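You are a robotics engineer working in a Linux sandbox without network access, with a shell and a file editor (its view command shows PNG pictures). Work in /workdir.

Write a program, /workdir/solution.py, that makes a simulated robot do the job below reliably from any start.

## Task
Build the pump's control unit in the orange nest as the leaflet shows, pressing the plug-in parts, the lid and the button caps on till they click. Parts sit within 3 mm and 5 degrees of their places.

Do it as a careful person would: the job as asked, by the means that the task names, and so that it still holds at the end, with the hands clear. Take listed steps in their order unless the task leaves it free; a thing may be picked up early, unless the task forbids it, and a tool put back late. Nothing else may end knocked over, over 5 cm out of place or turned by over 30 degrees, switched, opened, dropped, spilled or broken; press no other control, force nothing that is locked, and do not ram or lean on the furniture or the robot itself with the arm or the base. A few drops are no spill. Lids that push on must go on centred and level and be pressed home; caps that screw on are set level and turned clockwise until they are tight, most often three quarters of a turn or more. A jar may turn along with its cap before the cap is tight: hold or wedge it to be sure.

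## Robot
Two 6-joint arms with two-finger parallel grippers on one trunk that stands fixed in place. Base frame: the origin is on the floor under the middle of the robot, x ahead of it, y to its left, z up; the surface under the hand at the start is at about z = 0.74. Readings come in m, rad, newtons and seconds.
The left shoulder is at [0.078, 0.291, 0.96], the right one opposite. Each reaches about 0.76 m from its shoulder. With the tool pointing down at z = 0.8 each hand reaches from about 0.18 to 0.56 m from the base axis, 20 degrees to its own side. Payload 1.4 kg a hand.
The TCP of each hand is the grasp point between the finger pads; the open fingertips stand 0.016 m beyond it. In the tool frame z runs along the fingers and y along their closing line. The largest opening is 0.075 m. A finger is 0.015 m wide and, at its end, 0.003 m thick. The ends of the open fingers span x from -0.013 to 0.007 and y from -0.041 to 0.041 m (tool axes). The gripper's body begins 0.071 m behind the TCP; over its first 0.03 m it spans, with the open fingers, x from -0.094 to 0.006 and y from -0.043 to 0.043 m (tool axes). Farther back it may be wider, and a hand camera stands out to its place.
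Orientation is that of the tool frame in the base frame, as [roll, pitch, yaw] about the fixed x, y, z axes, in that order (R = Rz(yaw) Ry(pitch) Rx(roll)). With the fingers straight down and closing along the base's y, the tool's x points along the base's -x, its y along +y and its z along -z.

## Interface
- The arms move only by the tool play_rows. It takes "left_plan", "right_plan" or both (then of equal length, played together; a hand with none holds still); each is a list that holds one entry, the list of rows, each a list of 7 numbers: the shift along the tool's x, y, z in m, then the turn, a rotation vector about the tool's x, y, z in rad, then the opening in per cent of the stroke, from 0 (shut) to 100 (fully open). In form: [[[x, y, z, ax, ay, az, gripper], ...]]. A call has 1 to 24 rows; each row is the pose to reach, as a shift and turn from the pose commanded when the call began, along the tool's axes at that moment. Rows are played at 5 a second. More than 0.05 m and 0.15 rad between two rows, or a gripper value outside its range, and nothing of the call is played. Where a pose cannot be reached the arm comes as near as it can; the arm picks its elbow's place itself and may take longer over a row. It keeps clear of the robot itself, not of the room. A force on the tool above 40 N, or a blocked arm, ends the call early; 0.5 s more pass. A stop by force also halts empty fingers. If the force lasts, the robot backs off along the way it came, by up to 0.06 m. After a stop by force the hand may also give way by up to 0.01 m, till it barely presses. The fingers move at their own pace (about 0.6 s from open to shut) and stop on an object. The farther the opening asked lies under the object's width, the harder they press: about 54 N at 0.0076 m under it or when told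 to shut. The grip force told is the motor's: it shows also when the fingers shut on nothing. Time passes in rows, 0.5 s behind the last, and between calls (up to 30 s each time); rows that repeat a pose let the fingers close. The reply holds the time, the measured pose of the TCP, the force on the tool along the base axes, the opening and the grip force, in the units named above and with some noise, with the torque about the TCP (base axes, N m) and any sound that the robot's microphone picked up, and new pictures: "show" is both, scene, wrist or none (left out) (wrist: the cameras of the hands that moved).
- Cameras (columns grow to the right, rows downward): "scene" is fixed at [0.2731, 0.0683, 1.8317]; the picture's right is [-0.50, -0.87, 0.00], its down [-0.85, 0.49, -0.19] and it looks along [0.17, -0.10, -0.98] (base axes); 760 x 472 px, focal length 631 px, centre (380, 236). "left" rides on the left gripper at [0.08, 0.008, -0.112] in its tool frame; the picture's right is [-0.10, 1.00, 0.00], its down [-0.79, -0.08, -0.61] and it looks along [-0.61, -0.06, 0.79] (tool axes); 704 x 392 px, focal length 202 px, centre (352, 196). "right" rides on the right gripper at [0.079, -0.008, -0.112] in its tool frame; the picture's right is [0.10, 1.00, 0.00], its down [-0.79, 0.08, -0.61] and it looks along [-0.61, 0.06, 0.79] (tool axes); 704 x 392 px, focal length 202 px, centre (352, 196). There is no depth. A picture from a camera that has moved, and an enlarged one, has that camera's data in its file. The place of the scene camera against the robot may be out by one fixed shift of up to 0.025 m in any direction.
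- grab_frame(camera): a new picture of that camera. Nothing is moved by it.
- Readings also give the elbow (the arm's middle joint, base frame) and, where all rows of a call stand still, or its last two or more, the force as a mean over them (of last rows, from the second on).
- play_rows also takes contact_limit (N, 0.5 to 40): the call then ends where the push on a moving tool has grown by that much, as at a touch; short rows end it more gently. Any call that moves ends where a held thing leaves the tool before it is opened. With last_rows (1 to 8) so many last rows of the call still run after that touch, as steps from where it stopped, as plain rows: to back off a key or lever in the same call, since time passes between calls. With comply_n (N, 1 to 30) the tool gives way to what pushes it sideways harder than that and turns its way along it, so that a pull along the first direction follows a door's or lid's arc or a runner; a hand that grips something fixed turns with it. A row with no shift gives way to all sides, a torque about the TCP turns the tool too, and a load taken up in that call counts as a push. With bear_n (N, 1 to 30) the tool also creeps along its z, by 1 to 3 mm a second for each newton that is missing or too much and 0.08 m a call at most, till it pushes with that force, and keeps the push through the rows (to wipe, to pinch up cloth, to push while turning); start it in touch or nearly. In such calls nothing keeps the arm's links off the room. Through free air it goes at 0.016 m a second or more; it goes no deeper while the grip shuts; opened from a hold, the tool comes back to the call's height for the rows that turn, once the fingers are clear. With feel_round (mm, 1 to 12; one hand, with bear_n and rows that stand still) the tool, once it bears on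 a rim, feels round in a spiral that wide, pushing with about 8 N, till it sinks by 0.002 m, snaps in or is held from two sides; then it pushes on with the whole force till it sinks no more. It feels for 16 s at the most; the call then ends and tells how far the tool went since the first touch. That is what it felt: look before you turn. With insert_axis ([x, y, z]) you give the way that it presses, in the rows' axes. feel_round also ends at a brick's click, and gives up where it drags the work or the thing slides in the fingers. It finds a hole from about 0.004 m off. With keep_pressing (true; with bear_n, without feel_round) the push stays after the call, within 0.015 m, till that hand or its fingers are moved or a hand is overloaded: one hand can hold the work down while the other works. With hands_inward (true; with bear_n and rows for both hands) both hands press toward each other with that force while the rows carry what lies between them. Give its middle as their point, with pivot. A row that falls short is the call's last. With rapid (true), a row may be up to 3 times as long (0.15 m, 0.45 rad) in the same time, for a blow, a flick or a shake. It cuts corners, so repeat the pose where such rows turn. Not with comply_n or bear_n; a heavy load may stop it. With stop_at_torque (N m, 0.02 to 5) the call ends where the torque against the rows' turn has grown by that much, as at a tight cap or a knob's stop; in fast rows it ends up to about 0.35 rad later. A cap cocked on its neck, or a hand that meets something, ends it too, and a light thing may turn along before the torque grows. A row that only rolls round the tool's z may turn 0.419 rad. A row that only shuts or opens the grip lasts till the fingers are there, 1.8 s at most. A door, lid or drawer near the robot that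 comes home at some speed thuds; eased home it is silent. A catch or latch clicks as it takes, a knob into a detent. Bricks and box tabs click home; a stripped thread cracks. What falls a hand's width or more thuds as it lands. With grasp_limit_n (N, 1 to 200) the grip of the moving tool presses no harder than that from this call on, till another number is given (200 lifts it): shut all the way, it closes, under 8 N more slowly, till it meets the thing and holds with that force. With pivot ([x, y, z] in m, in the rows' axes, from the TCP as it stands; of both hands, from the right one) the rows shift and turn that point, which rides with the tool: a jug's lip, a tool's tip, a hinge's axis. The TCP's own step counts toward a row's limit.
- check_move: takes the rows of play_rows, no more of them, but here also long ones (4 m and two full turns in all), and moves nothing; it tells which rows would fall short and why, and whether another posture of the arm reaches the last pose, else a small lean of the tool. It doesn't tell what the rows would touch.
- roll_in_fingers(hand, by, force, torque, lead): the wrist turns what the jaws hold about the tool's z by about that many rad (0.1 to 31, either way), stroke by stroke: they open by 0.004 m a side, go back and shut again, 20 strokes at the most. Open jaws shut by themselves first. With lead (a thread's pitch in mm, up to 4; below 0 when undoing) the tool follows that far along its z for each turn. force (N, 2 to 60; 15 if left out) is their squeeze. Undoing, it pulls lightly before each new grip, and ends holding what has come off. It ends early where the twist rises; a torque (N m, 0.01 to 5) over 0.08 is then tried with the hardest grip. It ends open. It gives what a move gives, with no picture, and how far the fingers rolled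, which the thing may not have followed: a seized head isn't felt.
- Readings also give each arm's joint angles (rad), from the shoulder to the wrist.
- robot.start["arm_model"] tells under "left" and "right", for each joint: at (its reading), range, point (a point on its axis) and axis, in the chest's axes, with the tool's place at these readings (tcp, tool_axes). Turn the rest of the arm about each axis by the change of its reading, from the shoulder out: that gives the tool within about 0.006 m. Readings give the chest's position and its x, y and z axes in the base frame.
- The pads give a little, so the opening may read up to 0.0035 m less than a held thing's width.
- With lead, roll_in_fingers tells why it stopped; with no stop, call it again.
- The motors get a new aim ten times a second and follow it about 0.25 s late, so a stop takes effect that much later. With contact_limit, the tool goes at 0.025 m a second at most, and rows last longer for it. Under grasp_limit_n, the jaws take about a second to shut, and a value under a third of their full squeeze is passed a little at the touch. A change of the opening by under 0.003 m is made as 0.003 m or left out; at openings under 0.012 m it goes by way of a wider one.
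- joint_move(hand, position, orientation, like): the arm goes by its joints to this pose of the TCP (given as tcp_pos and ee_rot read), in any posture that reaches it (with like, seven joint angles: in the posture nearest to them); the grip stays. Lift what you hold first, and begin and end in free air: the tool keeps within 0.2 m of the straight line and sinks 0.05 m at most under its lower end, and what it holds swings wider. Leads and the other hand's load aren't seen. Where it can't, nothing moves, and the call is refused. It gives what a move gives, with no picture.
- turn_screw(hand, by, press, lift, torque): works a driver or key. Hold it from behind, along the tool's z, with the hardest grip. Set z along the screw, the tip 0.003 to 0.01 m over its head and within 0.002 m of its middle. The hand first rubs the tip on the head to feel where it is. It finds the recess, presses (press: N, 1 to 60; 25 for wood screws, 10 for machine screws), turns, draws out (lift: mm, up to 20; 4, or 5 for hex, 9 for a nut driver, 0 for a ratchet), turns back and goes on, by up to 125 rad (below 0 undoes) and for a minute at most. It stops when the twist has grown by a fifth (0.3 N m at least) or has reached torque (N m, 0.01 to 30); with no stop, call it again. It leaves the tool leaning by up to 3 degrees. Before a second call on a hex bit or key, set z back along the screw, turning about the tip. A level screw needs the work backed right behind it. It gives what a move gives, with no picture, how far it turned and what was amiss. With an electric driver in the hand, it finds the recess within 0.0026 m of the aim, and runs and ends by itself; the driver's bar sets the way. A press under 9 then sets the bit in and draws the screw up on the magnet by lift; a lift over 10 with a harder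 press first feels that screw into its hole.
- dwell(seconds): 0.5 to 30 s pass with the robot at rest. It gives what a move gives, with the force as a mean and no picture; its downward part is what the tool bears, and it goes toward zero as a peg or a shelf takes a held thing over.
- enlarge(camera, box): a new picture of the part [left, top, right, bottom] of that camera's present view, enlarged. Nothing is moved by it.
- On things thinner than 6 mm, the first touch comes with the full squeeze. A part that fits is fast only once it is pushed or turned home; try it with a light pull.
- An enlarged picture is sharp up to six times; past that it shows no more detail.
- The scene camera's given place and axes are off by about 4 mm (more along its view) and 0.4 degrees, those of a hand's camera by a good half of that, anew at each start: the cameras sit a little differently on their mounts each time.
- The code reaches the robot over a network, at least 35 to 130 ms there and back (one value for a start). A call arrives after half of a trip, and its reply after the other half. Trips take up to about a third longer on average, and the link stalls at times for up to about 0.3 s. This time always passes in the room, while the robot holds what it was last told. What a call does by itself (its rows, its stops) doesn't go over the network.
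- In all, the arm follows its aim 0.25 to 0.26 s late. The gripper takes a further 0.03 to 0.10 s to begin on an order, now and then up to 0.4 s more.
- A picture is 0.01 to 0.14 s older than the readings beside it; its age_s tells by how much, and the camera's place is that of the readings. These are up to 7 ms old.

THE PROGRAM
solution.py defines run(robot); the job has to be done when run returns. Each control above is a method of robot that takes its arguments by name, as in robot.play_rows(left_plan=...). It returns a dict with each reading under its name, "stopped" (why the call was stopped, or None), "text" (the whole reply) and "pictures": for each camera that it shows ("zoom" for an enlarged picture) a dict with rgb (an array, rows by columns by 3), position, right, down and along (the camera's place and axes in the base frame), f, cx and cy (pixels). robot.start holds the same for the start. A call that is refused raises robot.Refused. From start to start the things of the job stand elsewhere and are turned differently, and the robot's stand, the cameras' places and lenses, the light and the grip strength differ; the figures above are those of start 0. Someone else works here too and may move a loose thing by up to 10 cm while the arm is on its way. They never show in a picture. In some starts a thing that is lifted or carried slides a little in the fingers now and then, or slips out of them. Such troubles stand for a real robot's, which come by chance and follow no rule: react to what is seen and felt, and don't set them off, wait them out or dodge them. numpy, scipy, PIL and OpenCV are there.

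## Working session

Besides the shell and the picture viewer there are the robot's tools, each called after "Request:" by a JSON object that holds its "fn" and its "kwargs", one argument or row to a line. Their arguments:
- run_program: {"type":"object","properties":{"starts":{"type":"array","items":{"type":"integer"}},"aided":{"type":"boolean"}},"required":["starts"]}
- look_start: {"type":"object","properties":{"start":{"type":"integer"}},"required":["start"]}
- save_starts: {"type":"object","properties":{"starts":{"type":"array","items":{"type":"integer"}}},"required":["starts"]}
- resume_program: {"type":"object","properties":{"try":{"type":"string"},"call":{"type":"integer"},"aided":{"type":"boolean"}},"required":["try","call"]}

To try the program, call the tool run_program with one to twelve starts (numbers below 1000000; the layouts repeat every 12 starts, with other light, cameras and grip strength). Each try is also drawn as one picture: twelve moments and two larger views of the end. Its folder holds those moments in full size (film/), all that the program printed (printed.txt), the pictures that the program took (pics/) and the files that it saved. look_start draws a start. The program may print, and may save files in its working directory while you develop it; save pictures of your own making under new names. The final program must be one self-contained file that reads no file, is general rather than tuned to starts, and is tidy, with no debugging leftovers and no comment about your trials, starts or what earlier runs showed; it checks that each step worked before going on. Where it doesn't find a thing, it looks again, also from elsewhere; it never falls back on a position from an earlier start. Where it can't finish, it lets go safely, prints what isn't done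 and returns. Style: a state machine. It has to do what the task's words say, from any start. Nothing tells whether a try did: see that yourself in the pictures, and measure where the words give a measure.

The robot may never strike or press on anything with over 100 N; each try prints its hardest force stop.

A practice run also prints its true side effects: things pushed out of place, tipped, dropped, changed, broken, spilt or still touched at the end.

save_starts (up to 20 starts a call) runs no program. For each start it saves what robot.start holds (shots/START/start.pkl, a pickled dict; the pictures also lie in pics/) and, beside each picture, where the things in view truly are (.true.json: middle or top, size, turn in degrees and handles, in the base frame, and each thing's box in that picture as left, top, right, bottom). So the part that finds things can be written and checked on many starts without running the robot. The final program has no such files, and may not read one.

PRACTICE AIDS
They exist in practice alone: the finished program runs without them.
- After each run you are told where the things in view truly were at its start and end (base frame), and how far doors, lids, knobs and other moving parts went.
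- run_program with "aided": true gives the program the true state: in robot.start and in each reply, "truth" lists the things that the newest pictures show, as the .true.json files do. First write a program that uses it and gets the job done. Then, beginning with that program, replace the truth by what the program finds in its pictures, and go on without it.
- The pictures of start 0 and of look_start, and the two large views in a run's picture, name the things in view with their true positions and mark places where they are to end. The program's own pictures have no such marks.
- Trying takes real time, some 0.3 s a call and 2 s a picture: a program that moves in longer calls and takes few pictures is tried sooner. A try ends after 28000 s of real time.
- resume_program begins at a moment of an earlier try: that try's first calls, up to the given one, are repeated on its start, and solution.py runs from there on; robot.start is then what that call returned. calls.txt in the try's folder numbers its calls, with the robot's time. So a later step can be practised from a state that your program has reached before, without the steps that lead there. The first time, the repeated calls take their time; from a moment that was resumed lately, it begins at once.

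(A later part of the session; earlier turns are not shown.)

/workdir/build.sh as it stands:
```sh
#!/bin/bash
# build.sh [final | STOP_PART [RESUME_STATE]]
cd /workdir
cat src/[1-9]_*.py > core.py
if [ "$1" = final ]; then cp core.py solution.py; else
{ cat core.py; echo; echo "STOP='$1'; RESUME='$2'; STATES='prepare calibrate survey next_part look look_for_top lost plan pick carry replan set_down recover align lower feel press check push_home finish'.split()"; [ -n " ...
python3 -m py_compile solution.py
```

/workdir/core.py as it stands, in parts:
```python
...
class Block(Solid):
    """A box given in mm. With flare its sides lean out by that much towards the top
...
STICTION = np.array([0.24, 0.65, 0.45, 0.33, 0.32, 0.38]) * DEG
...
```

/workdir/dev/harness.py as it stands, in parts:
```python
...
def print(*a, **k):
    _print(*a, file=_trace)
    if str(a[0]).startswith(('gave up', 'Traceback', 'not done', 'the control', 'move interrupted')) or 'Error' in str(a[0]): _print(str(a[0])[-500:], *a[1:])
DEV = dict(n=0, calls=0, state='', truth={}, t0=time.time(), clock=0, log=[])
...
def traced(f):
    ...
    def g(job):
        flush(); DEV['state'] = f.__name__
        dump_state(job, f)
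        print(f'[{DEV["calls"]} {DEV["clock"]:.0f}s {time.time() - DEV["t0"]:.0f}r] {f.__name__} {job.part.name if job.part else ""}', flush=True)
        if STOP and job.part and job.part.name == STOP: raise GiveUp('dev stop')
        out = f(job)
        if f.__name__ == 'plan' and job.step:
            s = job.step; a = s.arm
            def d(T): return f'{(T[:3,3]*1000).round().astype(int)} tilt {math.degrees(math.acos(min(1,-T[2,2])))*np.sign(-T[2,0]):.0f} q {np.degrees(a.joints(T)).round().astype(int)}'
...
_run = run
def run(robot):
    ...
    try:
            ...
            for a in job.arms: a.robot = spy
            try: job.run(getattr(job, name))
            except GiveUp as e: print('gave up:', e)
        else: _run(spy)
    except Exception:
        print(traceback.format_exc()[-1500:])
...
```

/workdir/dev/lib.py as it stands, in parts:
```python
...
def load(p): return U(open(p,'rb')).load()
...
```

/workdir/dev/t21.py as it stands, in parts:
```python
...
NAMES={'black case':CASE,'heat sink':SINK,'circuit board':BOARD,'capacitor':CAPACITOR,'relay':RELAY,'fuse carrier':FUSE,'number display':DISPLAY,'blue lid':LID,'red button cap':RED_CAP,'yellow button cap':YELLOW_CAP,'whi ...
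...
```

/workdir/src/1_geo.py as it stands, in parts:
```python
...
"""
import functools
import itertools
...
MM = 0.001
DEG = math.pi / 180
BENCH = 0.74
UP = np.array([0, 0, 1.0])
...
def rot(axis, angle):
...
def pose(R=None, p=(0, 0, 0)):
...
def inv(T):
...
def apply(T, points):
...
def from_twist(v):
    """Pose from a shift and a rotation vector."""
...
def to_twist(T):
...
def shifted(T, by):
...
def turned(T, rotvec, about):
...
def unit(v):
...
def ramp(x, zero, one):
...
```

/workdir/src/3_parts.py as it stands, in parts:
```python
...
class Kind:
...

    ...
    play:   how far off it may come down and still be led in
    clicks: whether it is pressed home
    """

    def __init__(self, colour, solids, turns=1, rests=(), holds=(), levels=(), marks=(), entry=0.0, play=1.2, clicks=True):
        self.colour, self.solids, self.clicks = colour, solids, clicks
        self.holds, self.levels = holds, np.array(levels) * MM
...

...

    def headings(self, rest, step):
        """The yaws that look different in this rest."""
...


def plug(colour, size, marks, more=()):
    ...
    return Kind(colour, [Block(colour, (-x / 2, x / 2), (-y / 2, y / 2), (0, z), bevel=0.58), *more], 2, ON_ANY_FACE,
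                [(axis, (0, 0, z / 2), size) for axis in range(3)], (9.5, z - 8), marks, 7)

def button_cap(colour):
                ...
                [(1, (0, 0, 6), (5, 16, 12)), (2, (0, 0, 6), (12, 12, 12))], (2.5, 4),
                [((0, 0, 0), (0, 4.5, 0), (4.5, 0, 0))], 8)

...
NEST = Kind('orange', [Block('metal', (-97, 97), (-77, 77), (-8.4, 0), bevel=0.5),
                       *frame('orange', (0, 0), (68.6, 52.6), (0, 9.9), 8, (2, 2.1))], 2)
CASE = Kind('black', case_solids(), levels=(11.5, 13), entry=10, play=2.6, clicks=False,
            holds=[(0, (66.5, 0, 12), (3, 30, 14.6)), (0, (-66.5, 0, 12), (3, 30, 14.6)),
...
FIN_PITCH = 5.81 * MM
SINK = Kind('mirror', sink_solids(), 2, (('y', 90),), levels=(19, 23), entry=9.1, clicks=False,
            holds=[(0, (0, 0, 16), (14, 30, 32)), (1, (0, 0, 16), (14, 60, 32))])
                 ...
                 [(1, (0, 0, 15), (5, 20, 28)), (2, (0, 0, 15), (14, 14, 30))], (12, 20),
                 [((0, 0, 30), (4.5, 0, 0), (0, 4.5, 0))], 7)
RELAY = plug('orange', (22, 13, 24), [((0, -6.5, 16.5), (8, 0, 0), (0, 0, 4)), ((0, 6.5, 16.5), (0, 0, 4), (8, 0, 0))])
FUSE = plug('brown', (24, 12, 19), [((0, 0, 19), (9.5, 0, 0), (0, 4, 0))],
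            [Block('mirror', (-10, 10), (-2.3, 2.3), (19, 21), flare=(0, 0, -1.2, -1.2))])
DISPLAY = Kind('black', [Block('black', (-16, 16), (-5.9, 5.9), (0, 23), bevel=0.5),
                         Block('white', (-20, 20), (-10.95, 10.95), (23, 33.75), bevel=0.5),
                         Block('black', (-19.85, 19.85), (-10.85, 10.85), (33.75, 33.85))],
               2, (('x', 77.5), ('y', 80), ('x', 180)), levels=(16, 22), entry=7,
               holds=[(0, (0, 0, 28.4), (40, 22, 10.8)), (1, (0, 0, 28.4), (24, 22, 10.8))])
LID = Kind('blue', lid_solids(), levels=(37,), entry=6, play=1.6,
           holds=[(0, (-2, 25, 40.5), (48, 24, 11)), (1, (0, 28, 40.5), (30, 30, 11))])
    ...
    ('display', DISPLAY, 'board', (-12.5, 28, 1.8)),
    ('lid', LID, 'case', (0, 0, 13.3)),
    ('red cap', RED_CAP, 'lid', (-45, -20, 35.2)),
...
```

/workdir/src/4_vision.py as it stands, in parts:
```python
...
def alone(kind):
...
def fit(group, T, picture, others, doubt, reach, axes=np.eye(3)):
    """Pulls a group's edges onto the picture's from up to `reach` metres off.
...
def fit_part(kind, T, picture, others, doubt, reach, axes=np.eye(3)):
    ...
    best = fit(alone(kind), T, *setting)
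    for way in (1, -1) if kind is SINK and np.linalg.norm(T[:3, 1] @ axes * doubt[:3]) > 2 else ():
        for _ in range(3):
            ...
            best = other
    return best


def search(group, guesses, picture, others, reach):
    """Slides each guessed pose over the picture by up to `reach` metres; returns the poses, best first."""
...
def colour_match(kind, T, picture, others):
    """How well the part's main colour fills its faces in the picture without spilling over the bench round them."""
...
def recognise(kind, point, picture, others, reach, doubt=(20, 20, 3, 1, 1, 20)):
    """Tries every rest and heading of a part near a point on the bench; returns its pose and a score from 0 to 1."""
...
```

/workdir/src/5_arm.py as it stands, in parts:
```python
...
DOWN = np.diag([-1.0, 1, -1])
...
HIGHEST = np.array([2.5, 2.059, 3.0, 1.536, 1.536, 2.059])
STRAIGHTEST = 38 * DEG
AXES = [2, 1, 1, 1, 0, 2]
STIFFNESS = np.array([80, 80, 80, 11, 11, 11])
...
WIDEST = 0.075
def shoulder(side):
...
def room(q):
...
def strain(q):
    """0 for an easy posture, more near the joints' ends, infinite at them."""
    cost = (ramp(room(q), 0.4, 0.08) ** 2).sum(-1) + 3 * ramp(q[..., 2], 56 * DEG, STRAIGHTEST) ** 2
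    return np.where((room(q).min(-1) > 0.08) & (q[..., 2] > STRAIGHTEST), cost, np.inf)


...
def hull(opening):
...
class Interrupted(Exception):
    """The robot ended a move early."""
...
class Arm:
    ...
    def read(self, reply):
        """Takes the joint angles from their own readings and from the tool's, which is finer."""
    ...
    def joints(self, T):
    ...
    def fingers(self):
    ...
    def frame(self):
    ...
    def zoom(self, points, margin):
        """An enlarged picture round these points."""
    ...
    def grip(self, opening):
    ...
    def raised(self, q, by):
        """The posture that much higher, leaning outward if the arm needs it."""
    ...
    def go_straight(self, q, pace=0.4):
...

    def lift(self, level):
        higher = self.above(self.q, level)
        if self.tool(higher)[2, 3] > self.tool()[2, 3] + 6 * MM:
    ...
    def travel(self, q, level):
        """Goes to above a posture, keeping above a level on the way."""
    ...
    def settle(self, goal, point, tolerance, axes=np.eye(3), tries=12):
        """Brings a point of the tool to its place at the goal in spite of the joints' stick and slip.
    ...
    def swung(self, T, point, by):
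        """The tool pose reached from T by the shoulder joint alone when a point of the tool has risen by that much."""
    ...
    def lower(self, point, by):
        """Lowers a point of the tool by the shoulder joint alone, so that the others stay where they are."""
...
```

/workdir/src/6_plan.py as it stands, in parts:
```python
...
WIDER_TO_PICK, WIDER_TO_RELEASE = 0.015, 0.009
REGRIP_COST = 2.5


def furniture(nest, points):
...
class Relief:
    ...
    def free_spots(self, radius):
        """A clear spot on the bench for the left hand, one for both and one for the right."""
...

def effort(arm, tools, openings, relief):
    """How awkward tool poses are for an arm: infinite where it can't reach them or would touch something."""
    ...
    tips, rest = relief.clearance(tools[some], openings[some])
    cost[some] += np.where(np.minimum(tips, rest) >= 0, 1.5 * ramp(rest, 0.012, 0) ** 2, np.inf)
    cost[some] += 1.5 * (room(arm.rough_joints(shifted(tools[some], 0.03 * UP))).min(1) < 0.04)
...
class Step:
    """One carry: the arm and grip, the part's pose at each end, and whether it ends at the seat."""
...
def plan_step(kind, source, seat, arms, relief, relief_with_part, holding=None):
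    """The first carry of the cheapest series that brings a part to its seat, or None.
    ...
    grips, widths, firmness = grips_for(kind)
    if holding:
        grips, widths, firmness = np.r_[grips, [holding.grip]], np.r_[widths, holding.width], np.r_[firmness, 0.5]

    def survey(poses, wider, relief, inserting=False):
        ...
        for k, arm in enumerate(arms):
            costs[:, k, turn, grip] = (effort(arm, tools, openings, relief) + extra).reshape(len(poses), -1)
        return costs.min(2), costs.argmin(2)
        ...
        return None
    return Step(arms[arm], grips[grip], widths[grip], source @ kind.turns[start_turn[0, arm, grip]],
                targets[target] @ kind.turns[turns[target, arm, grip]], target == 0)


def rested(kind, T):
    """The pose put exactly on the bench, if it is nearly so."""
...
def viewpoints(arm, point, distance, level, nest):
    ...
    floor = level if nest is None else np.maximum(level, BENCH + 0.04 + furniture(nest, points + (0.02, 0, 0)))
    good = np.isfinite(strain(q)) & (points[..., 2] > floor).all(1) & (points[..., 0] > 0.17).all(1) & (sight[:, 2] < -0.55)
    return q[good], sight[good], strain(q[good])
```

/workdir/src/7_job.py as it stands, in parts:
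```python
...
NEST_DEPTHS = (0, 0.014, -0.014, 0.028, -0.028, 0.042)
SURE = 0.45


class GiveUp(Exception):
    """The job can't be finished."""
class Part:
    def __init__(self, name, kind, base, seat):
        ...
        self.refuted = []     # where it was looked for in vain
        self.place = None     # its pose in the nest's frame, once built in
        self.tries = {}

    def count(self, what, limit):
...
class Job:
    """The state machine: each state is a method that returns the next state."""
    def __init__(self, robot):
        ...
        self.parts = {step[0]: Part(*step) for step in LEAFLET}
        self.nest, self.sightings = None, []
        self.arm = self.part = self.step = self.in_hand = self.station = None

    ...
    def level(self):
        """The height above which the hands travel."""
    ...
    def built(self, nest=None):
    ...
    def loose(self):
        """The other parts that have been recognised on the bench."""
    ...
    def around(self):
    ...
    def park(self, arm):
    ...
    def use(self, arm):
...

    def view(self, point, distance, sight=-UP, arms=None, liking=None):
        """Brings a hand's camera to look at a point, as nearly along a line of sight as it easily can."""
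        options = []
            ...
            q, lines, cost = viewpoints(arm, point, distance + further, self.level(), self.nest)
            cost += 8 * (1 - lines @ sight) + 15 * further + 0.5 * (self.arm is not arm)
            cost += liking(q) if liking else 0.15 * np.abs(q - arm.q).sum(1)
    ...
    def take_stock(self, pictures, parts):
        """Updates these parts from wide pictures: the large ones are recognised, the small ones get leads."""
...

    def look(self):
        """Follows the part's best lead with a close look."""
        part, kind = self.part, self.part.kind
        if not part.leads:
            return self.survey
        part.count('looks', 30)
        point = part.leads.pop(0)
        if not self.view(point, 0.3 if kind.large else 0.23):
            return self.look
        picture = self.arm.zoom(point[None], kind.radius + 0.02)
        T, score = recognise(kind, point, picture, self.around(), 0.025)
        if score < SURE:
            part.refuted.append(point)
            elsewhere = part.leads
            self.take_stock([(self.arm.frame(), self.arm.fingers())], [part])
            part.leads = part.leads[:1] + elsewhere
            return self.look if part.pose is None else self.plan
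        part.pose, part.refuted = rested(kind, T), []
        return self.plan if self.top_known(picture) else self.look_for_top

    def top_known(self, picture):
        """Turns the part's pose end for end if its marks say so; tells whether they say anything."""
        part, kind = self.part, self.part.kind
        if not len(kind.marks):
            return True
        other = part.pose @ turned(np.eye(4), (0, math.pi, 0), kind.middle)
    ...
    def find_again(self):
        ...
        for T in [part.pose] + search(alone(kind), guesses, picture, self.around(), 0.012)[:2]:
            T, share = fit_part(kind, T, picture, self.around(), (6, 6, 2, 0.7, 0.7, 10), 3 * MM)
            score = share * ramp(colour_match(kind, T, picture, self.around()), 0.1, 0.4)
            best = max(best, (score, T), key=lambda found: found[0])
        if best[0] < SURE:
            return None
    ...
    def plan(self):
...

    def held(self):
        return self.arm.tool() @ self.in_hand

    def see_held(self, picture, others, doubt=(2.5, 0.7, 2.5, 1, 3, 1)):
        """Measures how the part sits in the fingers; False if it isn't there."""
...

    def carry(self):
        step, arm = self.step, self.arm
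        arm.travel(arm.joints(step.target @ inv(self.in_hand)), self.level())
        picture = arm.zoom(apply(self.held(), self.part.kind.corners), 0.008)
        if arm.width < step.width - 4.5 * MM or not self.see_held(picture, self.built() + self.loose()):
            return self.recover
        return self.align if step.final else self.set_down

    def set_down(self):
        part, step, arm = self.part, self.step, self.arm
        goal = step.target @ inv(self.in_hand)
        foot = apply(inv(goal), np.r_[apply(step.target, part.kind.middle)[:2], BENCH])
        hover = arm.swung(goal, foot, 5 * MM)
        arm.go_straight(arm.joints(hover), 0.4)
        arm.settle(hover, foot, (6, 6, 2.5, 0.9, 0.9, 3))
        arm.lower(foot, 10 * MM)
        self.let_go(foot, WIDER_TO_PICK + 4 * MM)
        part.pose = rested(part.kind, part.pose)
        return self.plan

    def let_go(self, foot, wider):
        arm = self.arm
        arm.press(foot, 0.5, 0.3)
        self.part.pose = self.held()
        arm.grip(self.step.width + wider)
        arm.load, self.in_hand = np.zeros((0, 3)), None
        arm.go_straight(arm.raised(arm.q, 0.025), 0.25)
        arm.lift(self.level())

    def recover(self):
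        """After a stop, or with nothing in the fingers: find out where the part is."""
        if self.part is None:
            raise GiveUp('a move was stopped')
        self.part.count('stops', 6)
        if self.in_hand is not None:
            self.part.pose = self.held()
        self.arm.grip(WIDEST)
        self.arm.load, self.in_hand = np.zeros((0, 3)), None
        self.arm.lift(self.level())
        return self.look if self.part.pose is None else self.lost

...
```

View /workdir/v/o.png

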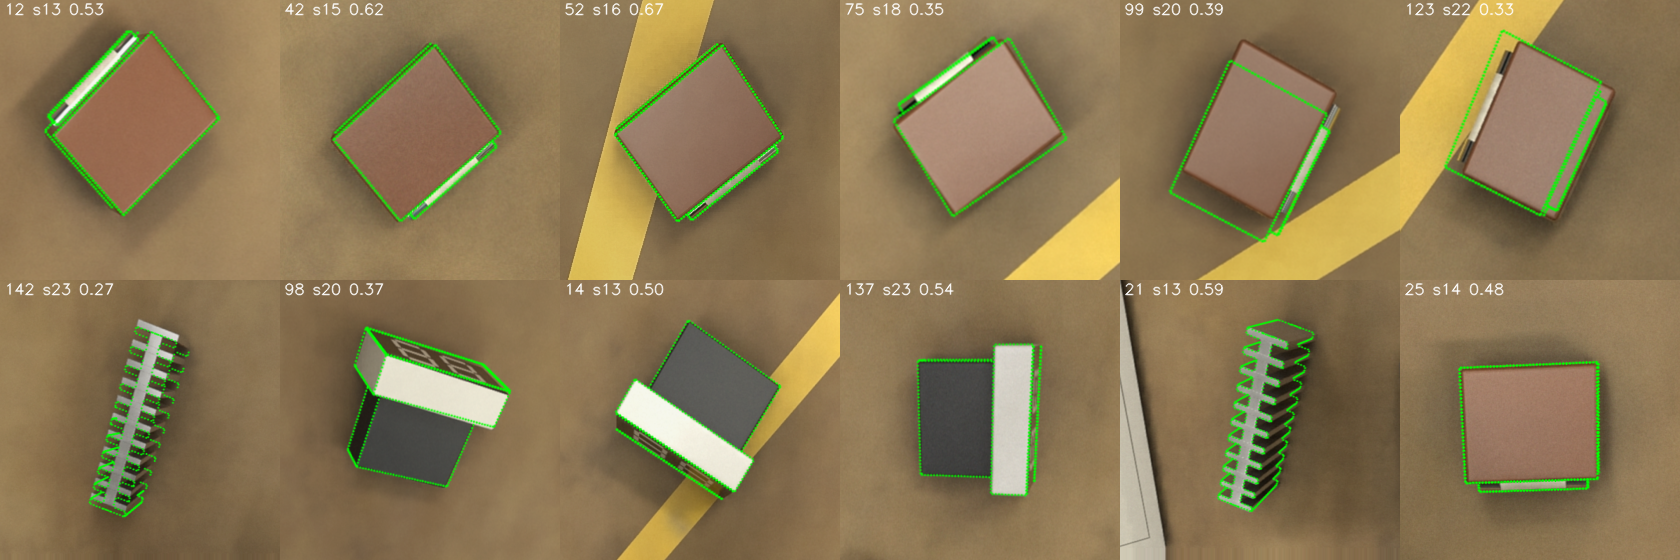

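```bash
cd /workdir; python3 - <<'EOF'
p='src/3_parts.py';s=open(p).read()
s=s.replace("(-2.3, 2.3), (19, 21), flare=(0, 0, -1.2, -1.2))","(-2.2, 2.2), (19, 20.6), flare=(0, 0, -1.1, -1.1))")
s=s.replace('''                         Block('white', (-20, 20), (-10.95, 10.95), (23, 33.75), bevel=0.5),
                         Block('black', (-19.85, 19.85), (-10.85, 10.85), (33.75, 33.85))],''','''                         Block('white', (-19.9, 19.9), (-10.9, 10.9), (23, 33.7)),
                         Block('black', (-19.9, 19.9), (-10.9, 10.9), (33.7, 33.85))],''')
s=s.replace("('lid', LID, 'case', (0, 0, 13.3))","('lid', LID, 'case', (0, 0, 14))")
open(p,'w').write(s)

p='src/4_vision.py';s=open(p).read()
a=s.index("    for way in (1, -1) if kind is SINK");b=s.index("    return best\n\n\ndef search")
s=s[:a]+'''    for fins in (0.5, -0.5, 1, -1, 1, -1) if kind is SINK and np.linalg.norm(T[:3, 1] @ axes * doubt[:3]) > 2 else ():
        other = fit(alone(kind), best[0] @ pose(None, (0, fins * FIN_PITCH, 0)), *setting)
        best = other if other[1] > best[1] + 0.01 else best
'''+s[b:]
open(p,'w').write(s)

p='src/5_arm.py';s=open(p).read()
s=s.replace('''    cost = (ramp(room(q), 0.4, 0.08) ** 2).sum(-1) + 3 * ramp(q[..., 2], 56 * DEG, STRAIGHTEST) ** 2
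    return np.where((room(q).min(-1) > 0.08) & (q[..., 2] > STRAIGHTEST), cost, np.inf)
''','''    cost = (ramp(room(q), 0.4, 0.08) ** 2).sum(-1) + 7 * ramp(q[..., 2], 56 * DEG, 29 * DEG) ** 2
    return np.where(room(q).min(-1) > 0.08, cost, np.inf)
''').replace("STRAIGHTEST = 38 * DEG\n","")
s=s.replace('''    def lift(self, level):
''','''    def lift(self, level):
''')
open(p,'w').write(s)

p='src/6_plan.py';s=open(p).read()
s=s.replace('''    good = np.isfinite(strain(q)) & (points[..., 2] > floor).all(1) & (points[..., 0] > 0.17).all(1) & (sight[:, 2] < -0.55)
''','''    good = np.isfinite(strain(q)) & (q[:, 2] > 38 * DEG) & (sight[:, 2] < -0.55)
    good &= (points[..., 2] > floor).all(1) & (points[..., 0] > 0.17).all(1)
''')
s=s.replace('''def effort(arm, tools, openings, relief):''','''def effort(arm, tools, openings, relief, leeway=0.0):''')
s=s.replace("np.minimum(tips, rest) >= 0, 1.5","np.minimum(tips, rest) >= -leeway, 1.5")
s=s.replace('''    if holding:
        grips, widths, firmness = np.r_[grips, [holding.grip]], np.r_[widths, holding.width], np.r_[firmness, 0.5]
''','''    leeway = np.zeros(len(grips))
    if holding:
        grips, widths, firmness = np.r_[grips, [holding.grip]], np.r_[widths, holding.width], np.r_[firmness, 0.5]
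        leeway = np.r_[leeway, LEEWAY]
''')
s=s.replace('''            costs[:, k, turn, grip] = (effort(arm, tools, openings, relief) + extra).reshape(len(poses), -1)''','''            cost = effort(arm, tools, openings, relief, np.tile(leeway[grip], len(poses)))
            costs[:, k, turn, grip] = (cost + extra).reshape(len(poses), -1)''')
s=s.replace('''    cost[some] += np.where(np.minimum(tips, rest) >= -leeway, 1.5 * ramp(rest, 0.012, 0) ** 2, np.inf)''','''    cost[some] += np.where(np.minimum(tips, rest) + leeway[some] >= 0, 1.5 * ramp(rest, 0.012, 0) ** 2, np.inf)''')
s=s.replace("def effort(arm, tools, openings, relief, leeway=0.0):","def effort(arm, tools, openings, relief, leeway):")
s=s.replace("REGRIP_COST = 2.5\n","REGRIP_COST = 2.5\nLEEWAY = 1.3 * MM\n")
s=s.replace('''def rested(kind, T):''','''def plan_push(point, arms, relief):
    """The arm, its shut fingers' lowest point and the tool's pose for pressing on a point, or None."""
    leans = np.tile(np.arange(-10, 46, 5), 36)
    R = Rotation.from_euler('yz', np.c_[-leans, np.repeat(np.arange(0, 360, 10), 12)], degrees=True).as_matrix() @ DOWN
    tips = np.outer(np.clip(leans, -6, 5), (MM, 0, 0)) + (0, 0, 15.7 * MM)
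    tools = np.array([pose(turn, point - turn @ tip) for turn, tip in zip(R, tips)])
    costs = np.array([effort(arm, tools, 0.0 * leans, relief, 0.0 * leans) + 4 * (leans / 45) ** 2 for arm in arms])
    arm, best = np.unravel_index(costs.argmin(), costs.shape)
    return (arms[arm], tips[best], tools[best]) if np.isfinite(costs.min()) else None


def rested(kind, T):''')
open(p,'w').write(s)

p='src/7_job.py';s=open(p).read()
s=s.replace('''SURE = 0.45
''','''SURE = 0.45
SLANTS = np.array([rot('z', k * 30 * DEG) @ rot('y', 32 * DEG) @ -UP for k in range(12)])
NUDGES = np.array([(0, 0), (0, 0), (0, 0), (1, 0), (-1, 0), (0, 1), (0, -1), (1, 1), (-1, -1), (1, -1), (-1, 1)])
''')
s=s.replace('''        self.place = None     # its pose in the nest's frame, once built in
''','''        self.place = None     # its pose in the nest's frame, once built in
        self.clicked = False
''')
s=s.replace('''        self.nest, self.sightings = None, []
''','''        self.nest, self.sightings, self.stops = None, [], 0
''')
s=s.replace('''    def view(self, point, distance, sight=-UP, arms=None, liking=None):
        """Brings a hand's camera to look at a point, as nearly along a line of sight as it easily can."""''','''    def view(self, point, distance, sights=-UP, arms=None, liking=None):
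        """Brings a hand's camera to look at a point, as nearly along one of the lines of sight as it easily can."""''')
s=s.replace("cost += 8 * (1 - lines @ sight) + 15","cost += 12 * (1 - lines @ np.atleast_2d(sights).T).min(1) + 15")
a=s.index("    def look(self):");b=s.index("    def top_known")
s=s[:a]+'''    def look(self):
        """Follows the part's best lead with a close look, at a slant against the glare; if in doubt from other sides."""
        part, kind = self.part, self.part.kind
        if not part.leads:
            return self.survey
        part.count('looks', 30)
        point, sights = part.leads.pop(0), SLANTS
        for _ in range(3):
            if not self.view(point, 0.3 if kind.large else 0.23, sights):
                break
            picture = self.arm.zoom(point[None], kind.radius + 0.025)
            T, score = recognise(kind, point, picture, self.around(), 0.025)
            if score > SURE:
                part.pose, part.refuted = rested(kind, T), []
                return self.plan if self.top_known(picture) else self.look_for_top
            if score < 0.25:
                break
            sights = sights[np.argsort(sights @ (point - picture.eye))[:-4]]
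        part.refuted.append(point)
        elsewhere = part.leads
        self.take_stock([(self.arm.frame(), self.arm.fingers())], [part])
        part.leads = elsewhere[:1] + part.leads[:1] + elsewhere[1:]
        return self.look if part.pose is None else self.plan

'''+s[b:]
s=s.replace('''self.around(), (6, 6, 2, 0.7, 0.7, 10), 3 * MM)
            score = share * ramp(colour_match(kind, T, picture, self.around()), 0.1, 0.4)
            best = max(best, (score, T), key=lambda found: found[0])
        if best[0] < SURE:''','''self.around(), (6, 6, 0.8, 0.5, 0.5, 10), 3 * MM)
            score = share * ramp(colour_match(kind, T, picture, self.around()), 0.1, 0.35)
            best = max(best, (score, T), key=lambda found: found[0])
        if best[0] < SURE - 0.03 * min(part.tries.get('plans', 0), 4):''')
a=s.index("    def carry(self):")
s=s[:a]+'''    def carry(self):
        """Takes the part to above where it is to go, and checks how it sits in the fingers."""
        part, step, arm = self.part, self.step, self.arm
        part.count('carries', 30)
        arm.travel(arm.joints(step.target @ inv(self.in_hand)), self.level())
        picture = arm.zoom(apply(self.held(), part.kind.corners), 0.012)
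        if not self.holding():
            return self.recover
        self.see_held(picture, self.built() + self.loose())
        tool = step.target @ inv(self.in_hand)
        opening = step.width + (WIDER_TO_RELEASE if step.final else WIDER_TO_PICK)
        if np.isinf(effort(arm, tool[None], np.array([opening]), self.relief(), np.array([LEEWAY]))[0]):
            return self.replan
        self.station, self.correction = self.nest, np.zeros(3)
        return self.align if step.final else self.set_down

    def replan(self):
        """The part doesn't sit in the fingers as planned: finds a way on from the grip as it is."""
        part, step, relief = self.part, self.step, self.relief()
        step.grip = inv(self.in_hand)
        if part.count('changes of plan', 12) % 3:
            self.step = plan_step(part.kind, None, self.seat(self.nest), self.arms, relief, None, step)
            if self.step:
                return self.carry
        self.step = step
        self.put_aside()
        return self.lost

    def put_aside(self):
        """Sets the held part down on a free spot, the way up that it had when it was picked."""
        step, arm, kind = self.step, self.arm, self.part.kind
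        spot = self.relief().free_spots(kind.radius)[1 - arm.side]
        q = arm.joints(step.source @ inv(self.in_hand))
        tool = turned(arm.tool(q), UP * (arm.joints(pose(DOWN, spot + 0.03 * UP))[0] - q[0]), shoulder(arm.side))
        tool = shifted(tool, (spot - apply(tool @ self.in_hand, kind.middle)) * (1, 1, 0))
        tool = shifted(tool, UP * (BENCH - apply(tool, np.r_[arm.load, hull(step.width)])[:, 2].min()))
        step.target = tool @ self.in_hand
        arm.travel(arm.joints(tool), self.level())
        self.set_down()

    def set_down(self):
        part, step, arm = self.part, self.step, self.arm
        goal = step.target @ inv(self.in_hand)
        foot = apply(inv(goal), np.r_[apply(step.target, part.kind.middle)[:2], BENCH])
        hover = arm.swung(goal, foot, 5 * MM)
        arm.go_straight(arm.joints(hover), 0.4)
        arm.settle(hover, foot, (6, 6, 2.5, 0.9, 0.9, 3))
        arm.lower(foot, 10 * MM)
        self.let_go(foot, WIDER_TO_PICK)
        part.pose = rested(part.kind, part.pose)
        return self.plan

    def let_go(self, foot, wider):
        arm = self.arm
        arm.press(foot, 0.5, 0.3)
        self.part.pose = self.held()
        arm.load, self.in_hand = np.zeros((0, 3)), None
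        arm.grip(self.step.width + wider)
        arm.go_straight(arm.raised(arm.q, 0.025), 0.25)
        arm.lift(self.level())

    def recover(self):
        """After a stop, or with nothing in the fingers: backs off and takes up the work from where things are."""
        self.stops += 1
        if self.stops > 25:
            raise GiveUp('too many moves were stopped')
        arm, part = self.arm, self.part
        if self.in_hand is not None and self.holding():
            arm.lift(self.level())
            return self.carry
        if self.in_hand is not None:
            part.pose, part.clicked, self.in_hand, arm.load = self.held(), False, None, np.zeros((0, 3))
        if arm:
            arm.grip(arm.width + WIDER_TO_RELEASE)
            arm.lift(self.level())
        if part is None:
            return self.calibrate
        return self.look if part.pose is None else self.check if self.on_seat() else self.lost

    # -------- states: building in

    def on_seat(self):
        return np.linalg.norm((self.part.pose - self.seat(self.nest))[:3, 3]) < 0.015

    def see_station(self, picture, held):
        """Measures the nest and the part's base, as they show from the present posture; False if they don't."""
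        base = self.parts.get(self.part.base)
        carriers = [part for part in dict.fromkeys((self.parts['case'], base)) if part and part.place is not None]
        group = alone(NEST) + [(part.kind.solids, part.place) for part in carriers]
        others = [self.arm.fingers(), *held] + [(part.kind.solids, self.station @ part.place) for part in self.parts.values()
                                                if part.place is not None and part not in carriers]
        T, share = fit(group, self.station, picture, others, (3, 3, 2, 0.4, 0.4, 0.7), 3 * MM)
        for dz in (0, -5 * MM, 5 * MM):
            for guess in search(group, [shifted(self.nest, dz * UP)], picture, others, 0.012) if share < 0.55 else ():
                other = fit(group, guess, picture, others, (5, 5, 3, 0.7, 0.7, 1), 3 * MM)
                T, share = other if other[1] > share + 0.03 else (T, share)
        if share < 0.3:
            return False
        self.station = T
        if base:
            others += [(solids, T @ place) for solids, place in group[:-1]]
            seen, share = fit(alone(base.kind), T @ base.place, picture, others, (0.7, 0.7, 0.1, 0.05, 0.05, 0.5), 1.5 * MM)
            if share > 0.35:
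                base.place = base.place @ from_twist(to_twist(inv(T @ base.place) @ seen) * (1, 1, 0, 0, 0, 1))
        return True

    def measure_fit(self):
        """Measures the held part and its seat in one picture; returns the pose that the part is to end in."""
        kind, arm = self.part.kind, self.arm
        points = np.r_[apply(self.held(), kind.corners), apply(self.seat(self.station), kind.corners)]
        picture = arm.zoom(points, 0.025)
        if not self.holding():
            raise Interrupted('the fingers are empty')
        if not self.see_station(picture, [(kind.solids, self.held())]):
            self.see_station(arm.zoom(apply(self.nest, NEST.corners), 0.01), [(kind.solids, self.held())])
        self.see_held(picture, self.built(self.station), (1, 0.5, 1, 0.5, 1.5, 0.5))
        return kind.nearest_alike(self.seat(self.station), self.held())

    def align(self):
        """Brings the part to where a turn of the shoulder will lower it into its seat; a little aside after misses."""
        part, kind, arm = self.part, self.part.kind, self.arm
        attempt = part.count('attempts', 2 * len(NUDGES)) - 1
        aside = self.correction + np.r_[NUDGES[attempt % len(NUDGES)], 0] * kind.play * MM
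        near = 0.4 * kind.play
        tolerance = (near, near, 2.5, 1, 1, 10 if kind.round else near / (max(kind.radius / MM, 20) * DEG))
        for shot in range(6):
            self.step.target = self.measure_fit()
            mouth, foot = shifted(self.step.target, aside + (kind.entry - MM) * UP), self.in_hand[:3, 3]
            height = (self.held() - mouth)[2, 3]
            off = to_twist(inv(mouth) @ arm.swung(arm.tool(), foot, -height) @ self.in_hand)
            print(f'   off {np.round(off[:3] / MM, 2)} {np.round(off[3:] / DEG, 2)} gap {height / MM - 1:.1f}')
            miss = max(np.hypot(*off[:2]), abs(off[5]) * kind.radius) / (kind.play * MM)
            if shot == 5 or shot and miss < 0.4 + 0.1 * shot and np.hypot(*off[3:5]) < 2 * DEG:
                return self.insert
            goal = mouth @ inv(self.in_hand)
            hover = arm.swung(goal, foot, 6 * MM)
            path = unit(apply(hover, foot) - apply(goal, foot))
            across = unit(np.cross(path, (1, 0, 0)))
            if shot == 0:
                arm.go_straight(arm.joints(hover), 0.3)
            arm.settle(hover, foot, tolerance, np.c_[across, np.cross(path, across), path], 14)

    def insert(self):
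        """Lowers the part, bears on it lightly and looks whether it has gone in."""
        part, kind, arm = self.part, self.part.kind, self.arm
        arm.heard, foot = '', self.in_hand[:3, 3]
        arm.lower(foot, (self.held() - self.step.target)[2, 3] - kind.entry + 12 * MM)
        self.report('lowered', self.step.target)
        arm.press(foot, 5)
        self.report('5 N', self.step.target)
        off = to_twist(inv(self.measure_fit()) @ self.held())
        print(f'   seen {np.round(off[:3] / MM, 2)} {np.round(off[3:] / DEG, 2)}')
        if 'snap' in arm.heard or off[2] < (kind.entry - 2.5 * MM if kind.clicks else 3 * MM):
            return self.press
        arm.press(foot, 0.5, 0.3)
        arm.go_straight(arm.raised(arm.q, 0.012), 0.2)
        return self.align

    def report(self, what, target):
        off = to_twist(inv(target) @ self.held())
        print('  ', what, np.round(off[:3] / MM, 2), np.round(off[3:] / DEG, 2), 'snap' in self.arm.heard)

    def bear_down(self, point, forces):
        """Presses harder and harder till the part clicks."""
        for force in forces:
            if 'snap' not in self.arm.heard:
                with contextlib.suppress(Interrupted):
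                    self.arm.press(point, force)
                print('   pressed', force, 'snap' in self.arm.heard)

    def press(self):
        foot = self.in_hand[:3, 3]
        self.bear_down(foot, (10, 15, 20, 25) if self.part.kind.clicks else ())
        self.let_go(foot, WIDER_TO_RELEASE)
        self.part.clicked = 'snap' in self.arm.heard
        return self.check

    def check(self):
        """Looks whether the part is home; if not it is pushed again, or taken up again."""
        part, kind, arm = self.part, self.part.kind, self.arm
        part.count('checks', 10)
        arm.grip(WIDEST)
        picture = arm.zoom(apply(part.pose, kind.corners), 0.03)
        self.see_station(picture, [(kind.solids, part.pose)])
        seat = kind.nearest_alike(self.seat(self.station), part.pose)
        others = [arm.fingers()] + self.built(self.station)
        doubt = np.r_[0.3 * kind.play, 0.3 * kind.play, 2, 1, 1, 1]
        T, share = max((fit(alone(kind), shifted(seat, dz * UP), picture, others, doubt, 2 * MM)
                        for dz in np.linspace(0, kind.entry, 4)), key=lambda found: found[1])
        off = to_twist(inv(seat) @ T)
        print(f'{part.name}: check', np.round(off[:3] / MM, 2), np.round(off[3:] / DEG, 2), round(share, 2), part.clicked)
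        seen = share > 0.33 and np.hypot(*off[:2]) < 2.5 * MM and np.linalg.norm(off[3:]) < 4 * DEG
        pushed = not kind.clicks or part.clicked or part.tries.get('pushes', 0) >= 2
        if (seen and off[2] < 2 * MM and pushed) or (part.clicked and not seen):
            part.place = inv(self.station) @ seat @ from_twist(off * (1, 1, 0, 0, 0, 1) * (seen and kind.large))
            return self.next_part
        part.pose = self.nest @ inv(self.station) @ T
        if not seen:
            return self.lost
        return self.push_home if kind.clicks and off[2] < kind.entry - MM else self.plan

    def push_home(self):
        """Presses on the part's top with the shut fingertips."""
        part, kind = self.part, self.part.kind
        part.count('pushes', 4)
        crown = apply(inv(self.seat(self.nest)) @ part.pose, (0, 0, kind.crown))
        push = plan_push(apply(self.seat(self.nest), crown), self.arms, self.relief())
        if push is None:
            raise GiveUp(f'no way to press on the {part.name}')
        arm, tip, tool = push
        self.use(arm)
        arm.opening = 0
        arm.travel(arm.joints(tool), self.level() + 0.01)
        for _ in range(2):
            self.see_station(arm.zoom(apply(part.pose, kind.corners), 0.04), [(kind.solids, part.pose)])
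            hover = arm.swung(shifted(tool, apply(self.seat(self.station), crown) - apply(tool, tip)), tip, 6 * MM)
            arm.go_straight(arm.joints(hover), 0.3)
            arm.settle(hover, tip, (1, 1, 2, 2, 2, 5))
        arm.heard = ''
        arm.lower(tip, 12 * MM)
        self.bear_down(tip, (12, 20, 27, 33))
        arm.press(tip, 0.5, 0.3)
        part.clicked |= 'snap' in arm.heard
        arm.go_straight(arm.raised(arm.q, 0.02), 0.25)
        arm.lift(self.level())
        return self.check

    def finish(self):
        self.park(self.arm)
        print('the control unit is built')

    def give_up(self, reason):
        """Lets go safely and tells what is left."""
        with contextlib.suppress(Interrupted, self.robot.Refused):
            if self.in_hand is not None and self.holding():
                self.put_aside()
            if self.arm:
                self.park(self.arm)
        print(f'not done ({reason}):', ', '.join(name for name, part in self.parts.items() if part.place is None))


def run(robot):
    job = Job(robot)
    try:
        job.run(job.prepare)
    except (GiveUp, robot.Refused) as reason:
        job.give_up(reason)
'''
s=s.replace('''    def held(self):
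''','''    def holding(self):
        return self.arm.width > min(self.step.width - 4.5 * MM, 8 * MM)

    def held(self):
''')
s=s.replace("self.in_hand = self.station = None","self.in_hand = self.station = self.correction = None")
open(p,'w').write(s)

p='src/6_plan.py';s=open(p).read()
s=s.replace('''    return Step(arms[arm], grips[grip], widths[grip], source @ kind.turns[start_turn[0, arm, grip]],
                targets[target] @ kind.turns[turns[target, arm, grip]], target == 0)''','''    source = holding.source if holding else source @ kind.turns[start_turn[0, arm, grip]]
    return Step(arms[arm], grips[grip], widths[grip], source, targets[target] @ kind.turns[turns[target, arm, grip]], target == 0)''')
open(p,'w').write(s)

p='src/3_parts.py';s=open(p).read()
s=s.replace('''    clicks: whether it is pressed home
''','''    crown:  the height of its top's middle, if it is pressed home till it clicks
''')
s=s.replace("play=1.2, clicks=True):\n        self.colour, self.solids, self.clicks = colour, solids, clicks","play=1.2, crown=0):\n        self.colour, self.solids, self.crown, self.clicks = colour, solids, crown * MM, crown > 0")
s=s.replace(", clicks=False","")
s=s.replace("(9.5, z - 8), marks, 7)","(9.5, z - 8), marks, 7, crown=z)")
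s=s.replace("[((0, 0, 0), (0, 4.5, 0), (4.5, 0, 0))], 8)","[((0, 0, 0), (0, 4.5, 0), (4.5, 0, 0))], 8, crown=12)")
s=s.replace("[((0, 0, 30), (4.5, 0, 0), (0, 4.5, 0))], 7)","[((0, 0, 30), (4.5, 0, 0), (0, 4.5, 0))], 7, crown=30)")
s=s.replace("levels=(16, 22), entry=7,","levels=(16, 22), entry=7, crown=34,")
s=s.replace("entry=6, play=1.6,","entry=6, play=1.6, crown=35,")
s=s.replace('''    def headings(self''','''    def nearest_alike(self, T, other):
        """The pose that looks like T and is turned most like the other."""
        turn = inv(T) @ other
        angle, step = math.atan2(turn[1, 0], turn[0, 0]), 2 * math.pi / len(self.turns)
        return T @ pose(rot('z', angle if self.round else step * round(angle / step)))

    def headings(self''')
open(p,'w').write(s)
p='src/1_geo.py';s=open(p).read()
s=s.replace("import functools","import contextlib\nimport functools");open(p,'w').write(s)

p='dev/harness.py';s=open(p).read()
s=s.replace('''            try: job.run(getattr(job, name))
            except GiveUp as e: print('gave up:', e)
        else: _run(spy)
''','''            state = getattr(job, name)
        else: job = Job(spy); state = job.prepare
        for _ in range(3):
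            try: job.run(state); break
            except GiveUp as e:
                print('gave up:', e)
                if str(e) in ('dev stop', 'end') or job.part is None or job.part.kind.large: break
                job.give_up(e); job.part.place = inv(job.nest) @ job.seat(job.nest); job.stops = 0; state = job.next_part
''')
s=s.replace("'gave up', 'Traceback', 'not done', 'the control', 'move interrupted'","'gave up', 'Traceback', 'the control'")
s=s.replace("if f.__name__ == 'plan' and job.step:","if f.__name__ in ('plan', 'replan') and job.step:")
open(p,'w').write(s)
p='build.sh';s=open(p).read()
s=s.replace("align lower feel press","align insert draw_near press");open(p,'w').write(s)
EOF
./build.sh; cd dev; OMP_NUM_THREADS=1 python3 t21.py fuse,disp,sink
cat > t7.py <<'EOF'
from t21 import *
class R: start=pickle.load(open('/workdir/shots/0/start.pkl','rb'))
FIT={r[0]:r[1] for r in pickle.load(open('/workdir/v/Rall.pkl','rb'))}
def layout(s):
    job=Job(R);out=[];tm=0
    for i,(s2,n,t,pic,f,nest) in enumerate(D):
        if s2!=s: continue
        job.nest=nest;k=NAMES[n]
        p=next((p for p in job.parts.values() if p.kind is k and p.pose is None),None)
        if p: p.pose=rested(k,FIT[i])
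    for a in job.arms: a.shift=np.zeros(3)
    def d(a,T): return f'{math.degrees(math.acos(min(1,-T[2,2])))*np.sign(-T[2,0]):.0f}/e{np.degrees(a.joints(T))[2]:.0f}'
    for p in job.parts.values():
        job.part=p;line=p.name[:4]+':'
        for k in range(6):
            if p.pose is None: line+='?';break
            t=time.time()
            try:
                if job.plan()!=job.pick: raise GiveUp('')
            except GiveUp: line+=f'NONE{(p.pose[:2,3]*1000).round()}';break
            tm=max(tm,time.time()-t);st=job.step;a=st.arm
            line+=f' {a.hand[0]}{st.width*1000:.0f}'+(f'[{d(a,st.source@st.grip)}]' if a.joints(st.source@st.grip)[2]<45*DEG else '')+(f'>{d(a,st.target@st.grip)}' if st.final else '')
            p.pose=st.target
            if st.final: break
        p.place=inv(job.nest)@job.seat(job.nest);out.append(line)
    return f'{s} {tm:.0f}s '+' | '.join(out)
if __name__=='__main__':
    with mp.Pool(2) as p: print('\n'.join(p.map(layout,[int(a) for a in sys.argv[1:]] or range(12,24))))
EOF
OMP_NUM_THREADS=1 python3 t21.py >/dev/null; cp /tmp/R.pkl ../v/Rall.pkl; time OMP_NUM_THREADS=1 python3 t7.py
```

```text
heat sink xy 1.2 dz -1.1+-1.5 70!11 59!21 76 68 73 73 73 67 64 67 70 75
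fuse carr xy 1.3 dz 0.1+-2.0 80 53!12 50 65 73 52 42!75 78 39!99 43 33 54
number di xy 1.0 dz 0.5+-1.9 74 54 66 79 67 66 66 84 41 70!113 69 54
20 s
12 1s case: l3>0/e66 | heat: l14 l60>-0/e57 | boar: l20 l20>5/e49 | capa: l20 l20>-0/e55 | rela: l22 l13>-5/e82 | fuse:NONE[ 731. -195.] | disp: r40 l40 l22>-10/e53 | lid: r48[25/e45] l30>-10/e51 | red :NONE[330.  23.] | yell:NONE[637.  35.] | firs: r16 l16>0/e58 | seco: r16>25/e50
13 1s case: l3 l3>0/e49 | heat: l60 l60>5/e49 | boar: l25>15/e52 | capa: l20 l20>-10/e53 | rela: l22 l22>10/e62 | fuse: r19 r24 l24>25/e54 | disp: r40 l22>-15/e48 | lid: r30 r48 r48 r48 r48 r48 | red :NONE[333.  24.] | yell:NONE[327. -86.] | firs: r16>25/e58 | seco: l16>-15/e57
14 2s case: l3>10/e46 | heat: l60 l60>-5/e56 | boar: l25>20/e45 | capa: r20 r20>-0/e57 | rela: r22 l22>20/e67 | fuse: r24 r12>-10/e54 | disp: r40 l22>-25/e47 | lid: r48 l48>25/e40 | red : r16>25/e54 | yell: r16>20/e49 | firs:NONE[ 262. -200.] | seco: r16>-5/e53
15 1s case: l3>5/e56 | heat: l60>0/e55 | boar: l20>10/e57 | capa: r20 l20>5/e53 | rela: r22 r22 l13>-5/e82 | fuse: r19 r24 l12>-5/e50 | disp: l40 l22>-10/e53 | lid: r48[25/e43] l30>-10/e51 | red : l16>0/e60 | yell: r16 l16>0/e66 | firs: r16 l16>0/e58 | seco: r16>25/e51
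16 1s case: l3>0/e66 | heat: l14>20/e82 | boar: l25 l20>10/e55 | capa:NONE[639.  87.] | rela: r24 l22 l13>-5/e81 | fuse: r24 l12>-5/e50 | disp: l40 l22>-10/e53 | lid: r30 l30>-10/e51 | red :NONE[291.  -9.] | yell:NONE[ 494. -383.] | firs: r16 l16>0/e58 | seco:NONE[ 734. -161.]
17 1s case: l3>-0/e69 | heat: l60>-5/e47 | boar: l25 l20>-10/e50 | capa: l20 l20>-5/e54 | rela: l24 l22 l13>0/e63 | fuse: l24 l24>25/e58 | disp: r40 r40 l40>20/e46 | lid:NONE[664. -71.] | red : l16>25/e57 | yell: l16>-5/e54 | firs:NONE[342. -11.] | seco: l16>-10/e52
18 1s case: r3>10/e58 | heat: l60>30/e52 | boar: l25 r25>20/e69 | capa: l20 r20>-5/e70 | rela: r24 l22 r13>10/e53 | fuse: r24 r12>-5/e59 | disp: r40 r40 r22>-15/e48 | lid: r48>20/e46 | red :NONE[638. -75.] | yell:NONE[ 411. -423.] | firs: r16>-15/e61 | seco: r16>0/e63
19 1s case: l3>0/e66 | heat: l60>0/e55 | boar: l20>25/e69 | capa: r20 l20>0/e62 | rela: r24 r22 l13>-5/e82 | fuse:NONE[623.  66.] | disp:NONE[681. -10.] | lid: r48[25/e36] l30>-10/e51 | red :NONE[ 520. -229.] | yell:NONE[ 580. -296.] | firs: l16>-10/e58 | seco: l16>0/e56
20 1s case: l3 l3>-10/e60 | heat: l14>20/e50 | boar: l20 l25>25/e49 | capa: r30 l20>-40/e58 | rela: l24 l22 l13>-10/e55 | fuse: r19 l24 l24>35/e51 | disp:NONE[ 682. -349.] | lid: r30 l48 l48 l48 l48 l48 | red : r16 l16>-15/e52 | yell:NONE[ 536. -407.] | firs: l16>30/e61 | seco: l16>25/e46
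21 1s case: l3>10/e84 | heat: l60>-0/e66 | boar: l25 l20>0/e57 | capa: l20 l20>-5/e63 | rela: r22 l13>0/e84 | fuse: r19 l24 l12>-5/e60 | disp:NONE[ 639. -129.] | lid: r30 l30>-5/e54 | red :NONE[ 435. -127.] | yell: r16[50/e43] l16>0/e65 | firs: r16 l16>0/e70 | seco:NONE[647.  90.]
22 1s case: l3>0/e65 | heat: l14 l60>-0/e56 | boar: l20>-5/e67 | capa:NONE[669. 110.] | rela: l22 l13>-5/e81 | fuse: l24 l12>-5/e49 | disp: r40 l22>-10/e52 | lid: r48 l30>-10/e50 | red :NONE[ 457. -154.] | yell: r16 l16>0/e65 | firs: r16 l16>0/e60 | seco: r16[50/e39] l16>0/e53
23 1s case: l3>0/e77 | heat: l60>20/e64 | boar: l25 l20>0/e57 | capa: r20 l20>0/e65 | rela: r22 l13>0/e84 | fuse: r24 l24 l12>-5/e60 | disp: r40 l40 l22>-5/e56 | lid:NONE[615. -42.] | red :NONE[405.  53.] | yell:NONE[ 453. -185.] | firs: r16 l16>0/e69 | seco: l16>-5/e64
real	1m1.673s
user	1m55.149s
sys	0m4.561s
```

```bash
cd /workdir; cat > dev/e5.py <<'EOF'
def survey(self):
    arm=self.arms[1];self.use(arm)
    for spin,th in ((0,30),(0,47),(0,55),(0,63),(0,72),(90,45),(90,58),(90,70),(-90,58),(40,55),(-40,55)):
        R=rot('z',-35*DEG)@rot('y',-th*DEG)@DOWN@rot('z',spin*DEG)
        T=pose(R,shoulder(-1)*(1,1,0)+rot('z',-35*DEG)@(0.42+0.2*math.sin(th*DEG),0,0.76))
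        arm.opening=0.03
        arm.travel(arm.joints(T),BENCH+0.04)
        zs=[]
        for k in range(22):
            try: arm.lower(np.zeros(3),5*MM+max(0,(arm.tool(arm.q+0)[2,3]-arm.tool(arm.aim+(0,-STICTION[1],0,0,0,0))[2,3])))
            except Interrupted as e: print(e);break
            zs.append(arm.tool())
            if len(zs)>2 and zs[-3][2,3]-zs[-1][2,3]<3*MM: break
        T=zs[-3];print('touch',spin,th,'up in tool',np.round(T[2,:3],3),'height',[round((z[2,3]-BENCH)*1000,1) for z in zs[-4:]],'hull',round((apply(T,hull(0.03))[:,2].min()-BENCH)*1000,1),np.degrees(arm.q).round())
        if th in (55,58): 
            r=self.robot.enlarge(camera='scene',box=[480,0,760,300])
        arm.lift(BENCH+0.05)
    raise GiveUp('end')
Job.survey=survey
EOF
EXP=e5 ./build.sh
```

```text
(no output)
```

Request:
{"fn": "run_program", "kwargs": {
  "starts": [17],
  "aided": true
}}

```text
start 17: the program ran to its end; ended at 588 s after 287 calls; force stops 0; side effects: none; picture: runs/020_start17/film.png
truly, at the start (base frame, m): black case middle [0.485, 0.345, 0.75], turned 168.0 degrees; heat sink middle [0.422, 0.526, 0.756], turned -145.0 degrees; circuit board middle [0.68, 0.417, 0.754], turned 141.0 degrees; capacitor middle [0.425, 0.113, 0.75], turned -40.0 degrees; relay middle [0.445, 0.221, 0.746], turned 117.0 degrees; fuse carrier middle [0.439, 0.172, 0.746], turned -154.0 degrees; number display middle [0.525, -0.04, 0.749], turned 82.0 degrees; blue lid middle [0.656, -0.073, 0.763], turned 102.0 degrees; red button cap middle [0.442, -0.119, 0.746], turned -63.0 degrees; yellow button cap middle [0.456, -0.009, 0.746], turned 18.0 degrees; white button cap middle [0.344, -0.01, 0.746], turned 46.0 degrees; white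 button cap middle [0.361, 0.039, 0.746], turned -175.0 degrees
truly, at the end (base frame, m): black case middle [0.485, 0.345, 0.75], turned 168.0 degrees; heat sink middle [0.422, 0.526, 0.756], turned -145.0 degrees; circuit board middle [0.68, 0.417, 0.754], turned 141.0 degrees; capacitor middle [0.425, 0.113, 0.75], turned -40.0 degrees; relay middle [0.445, 0.221, 0.746], turned 117.0 degrees; fuse carrier middle [0.439, 0.172, 0.746], turned -154.0 degrees; blue lid middle [0.656, -0.073, 0.763], turned 102.0 degrees; red button cap middle [0.442, -0.119, 0.746], turned -63.0 degrees
gave up: end
```

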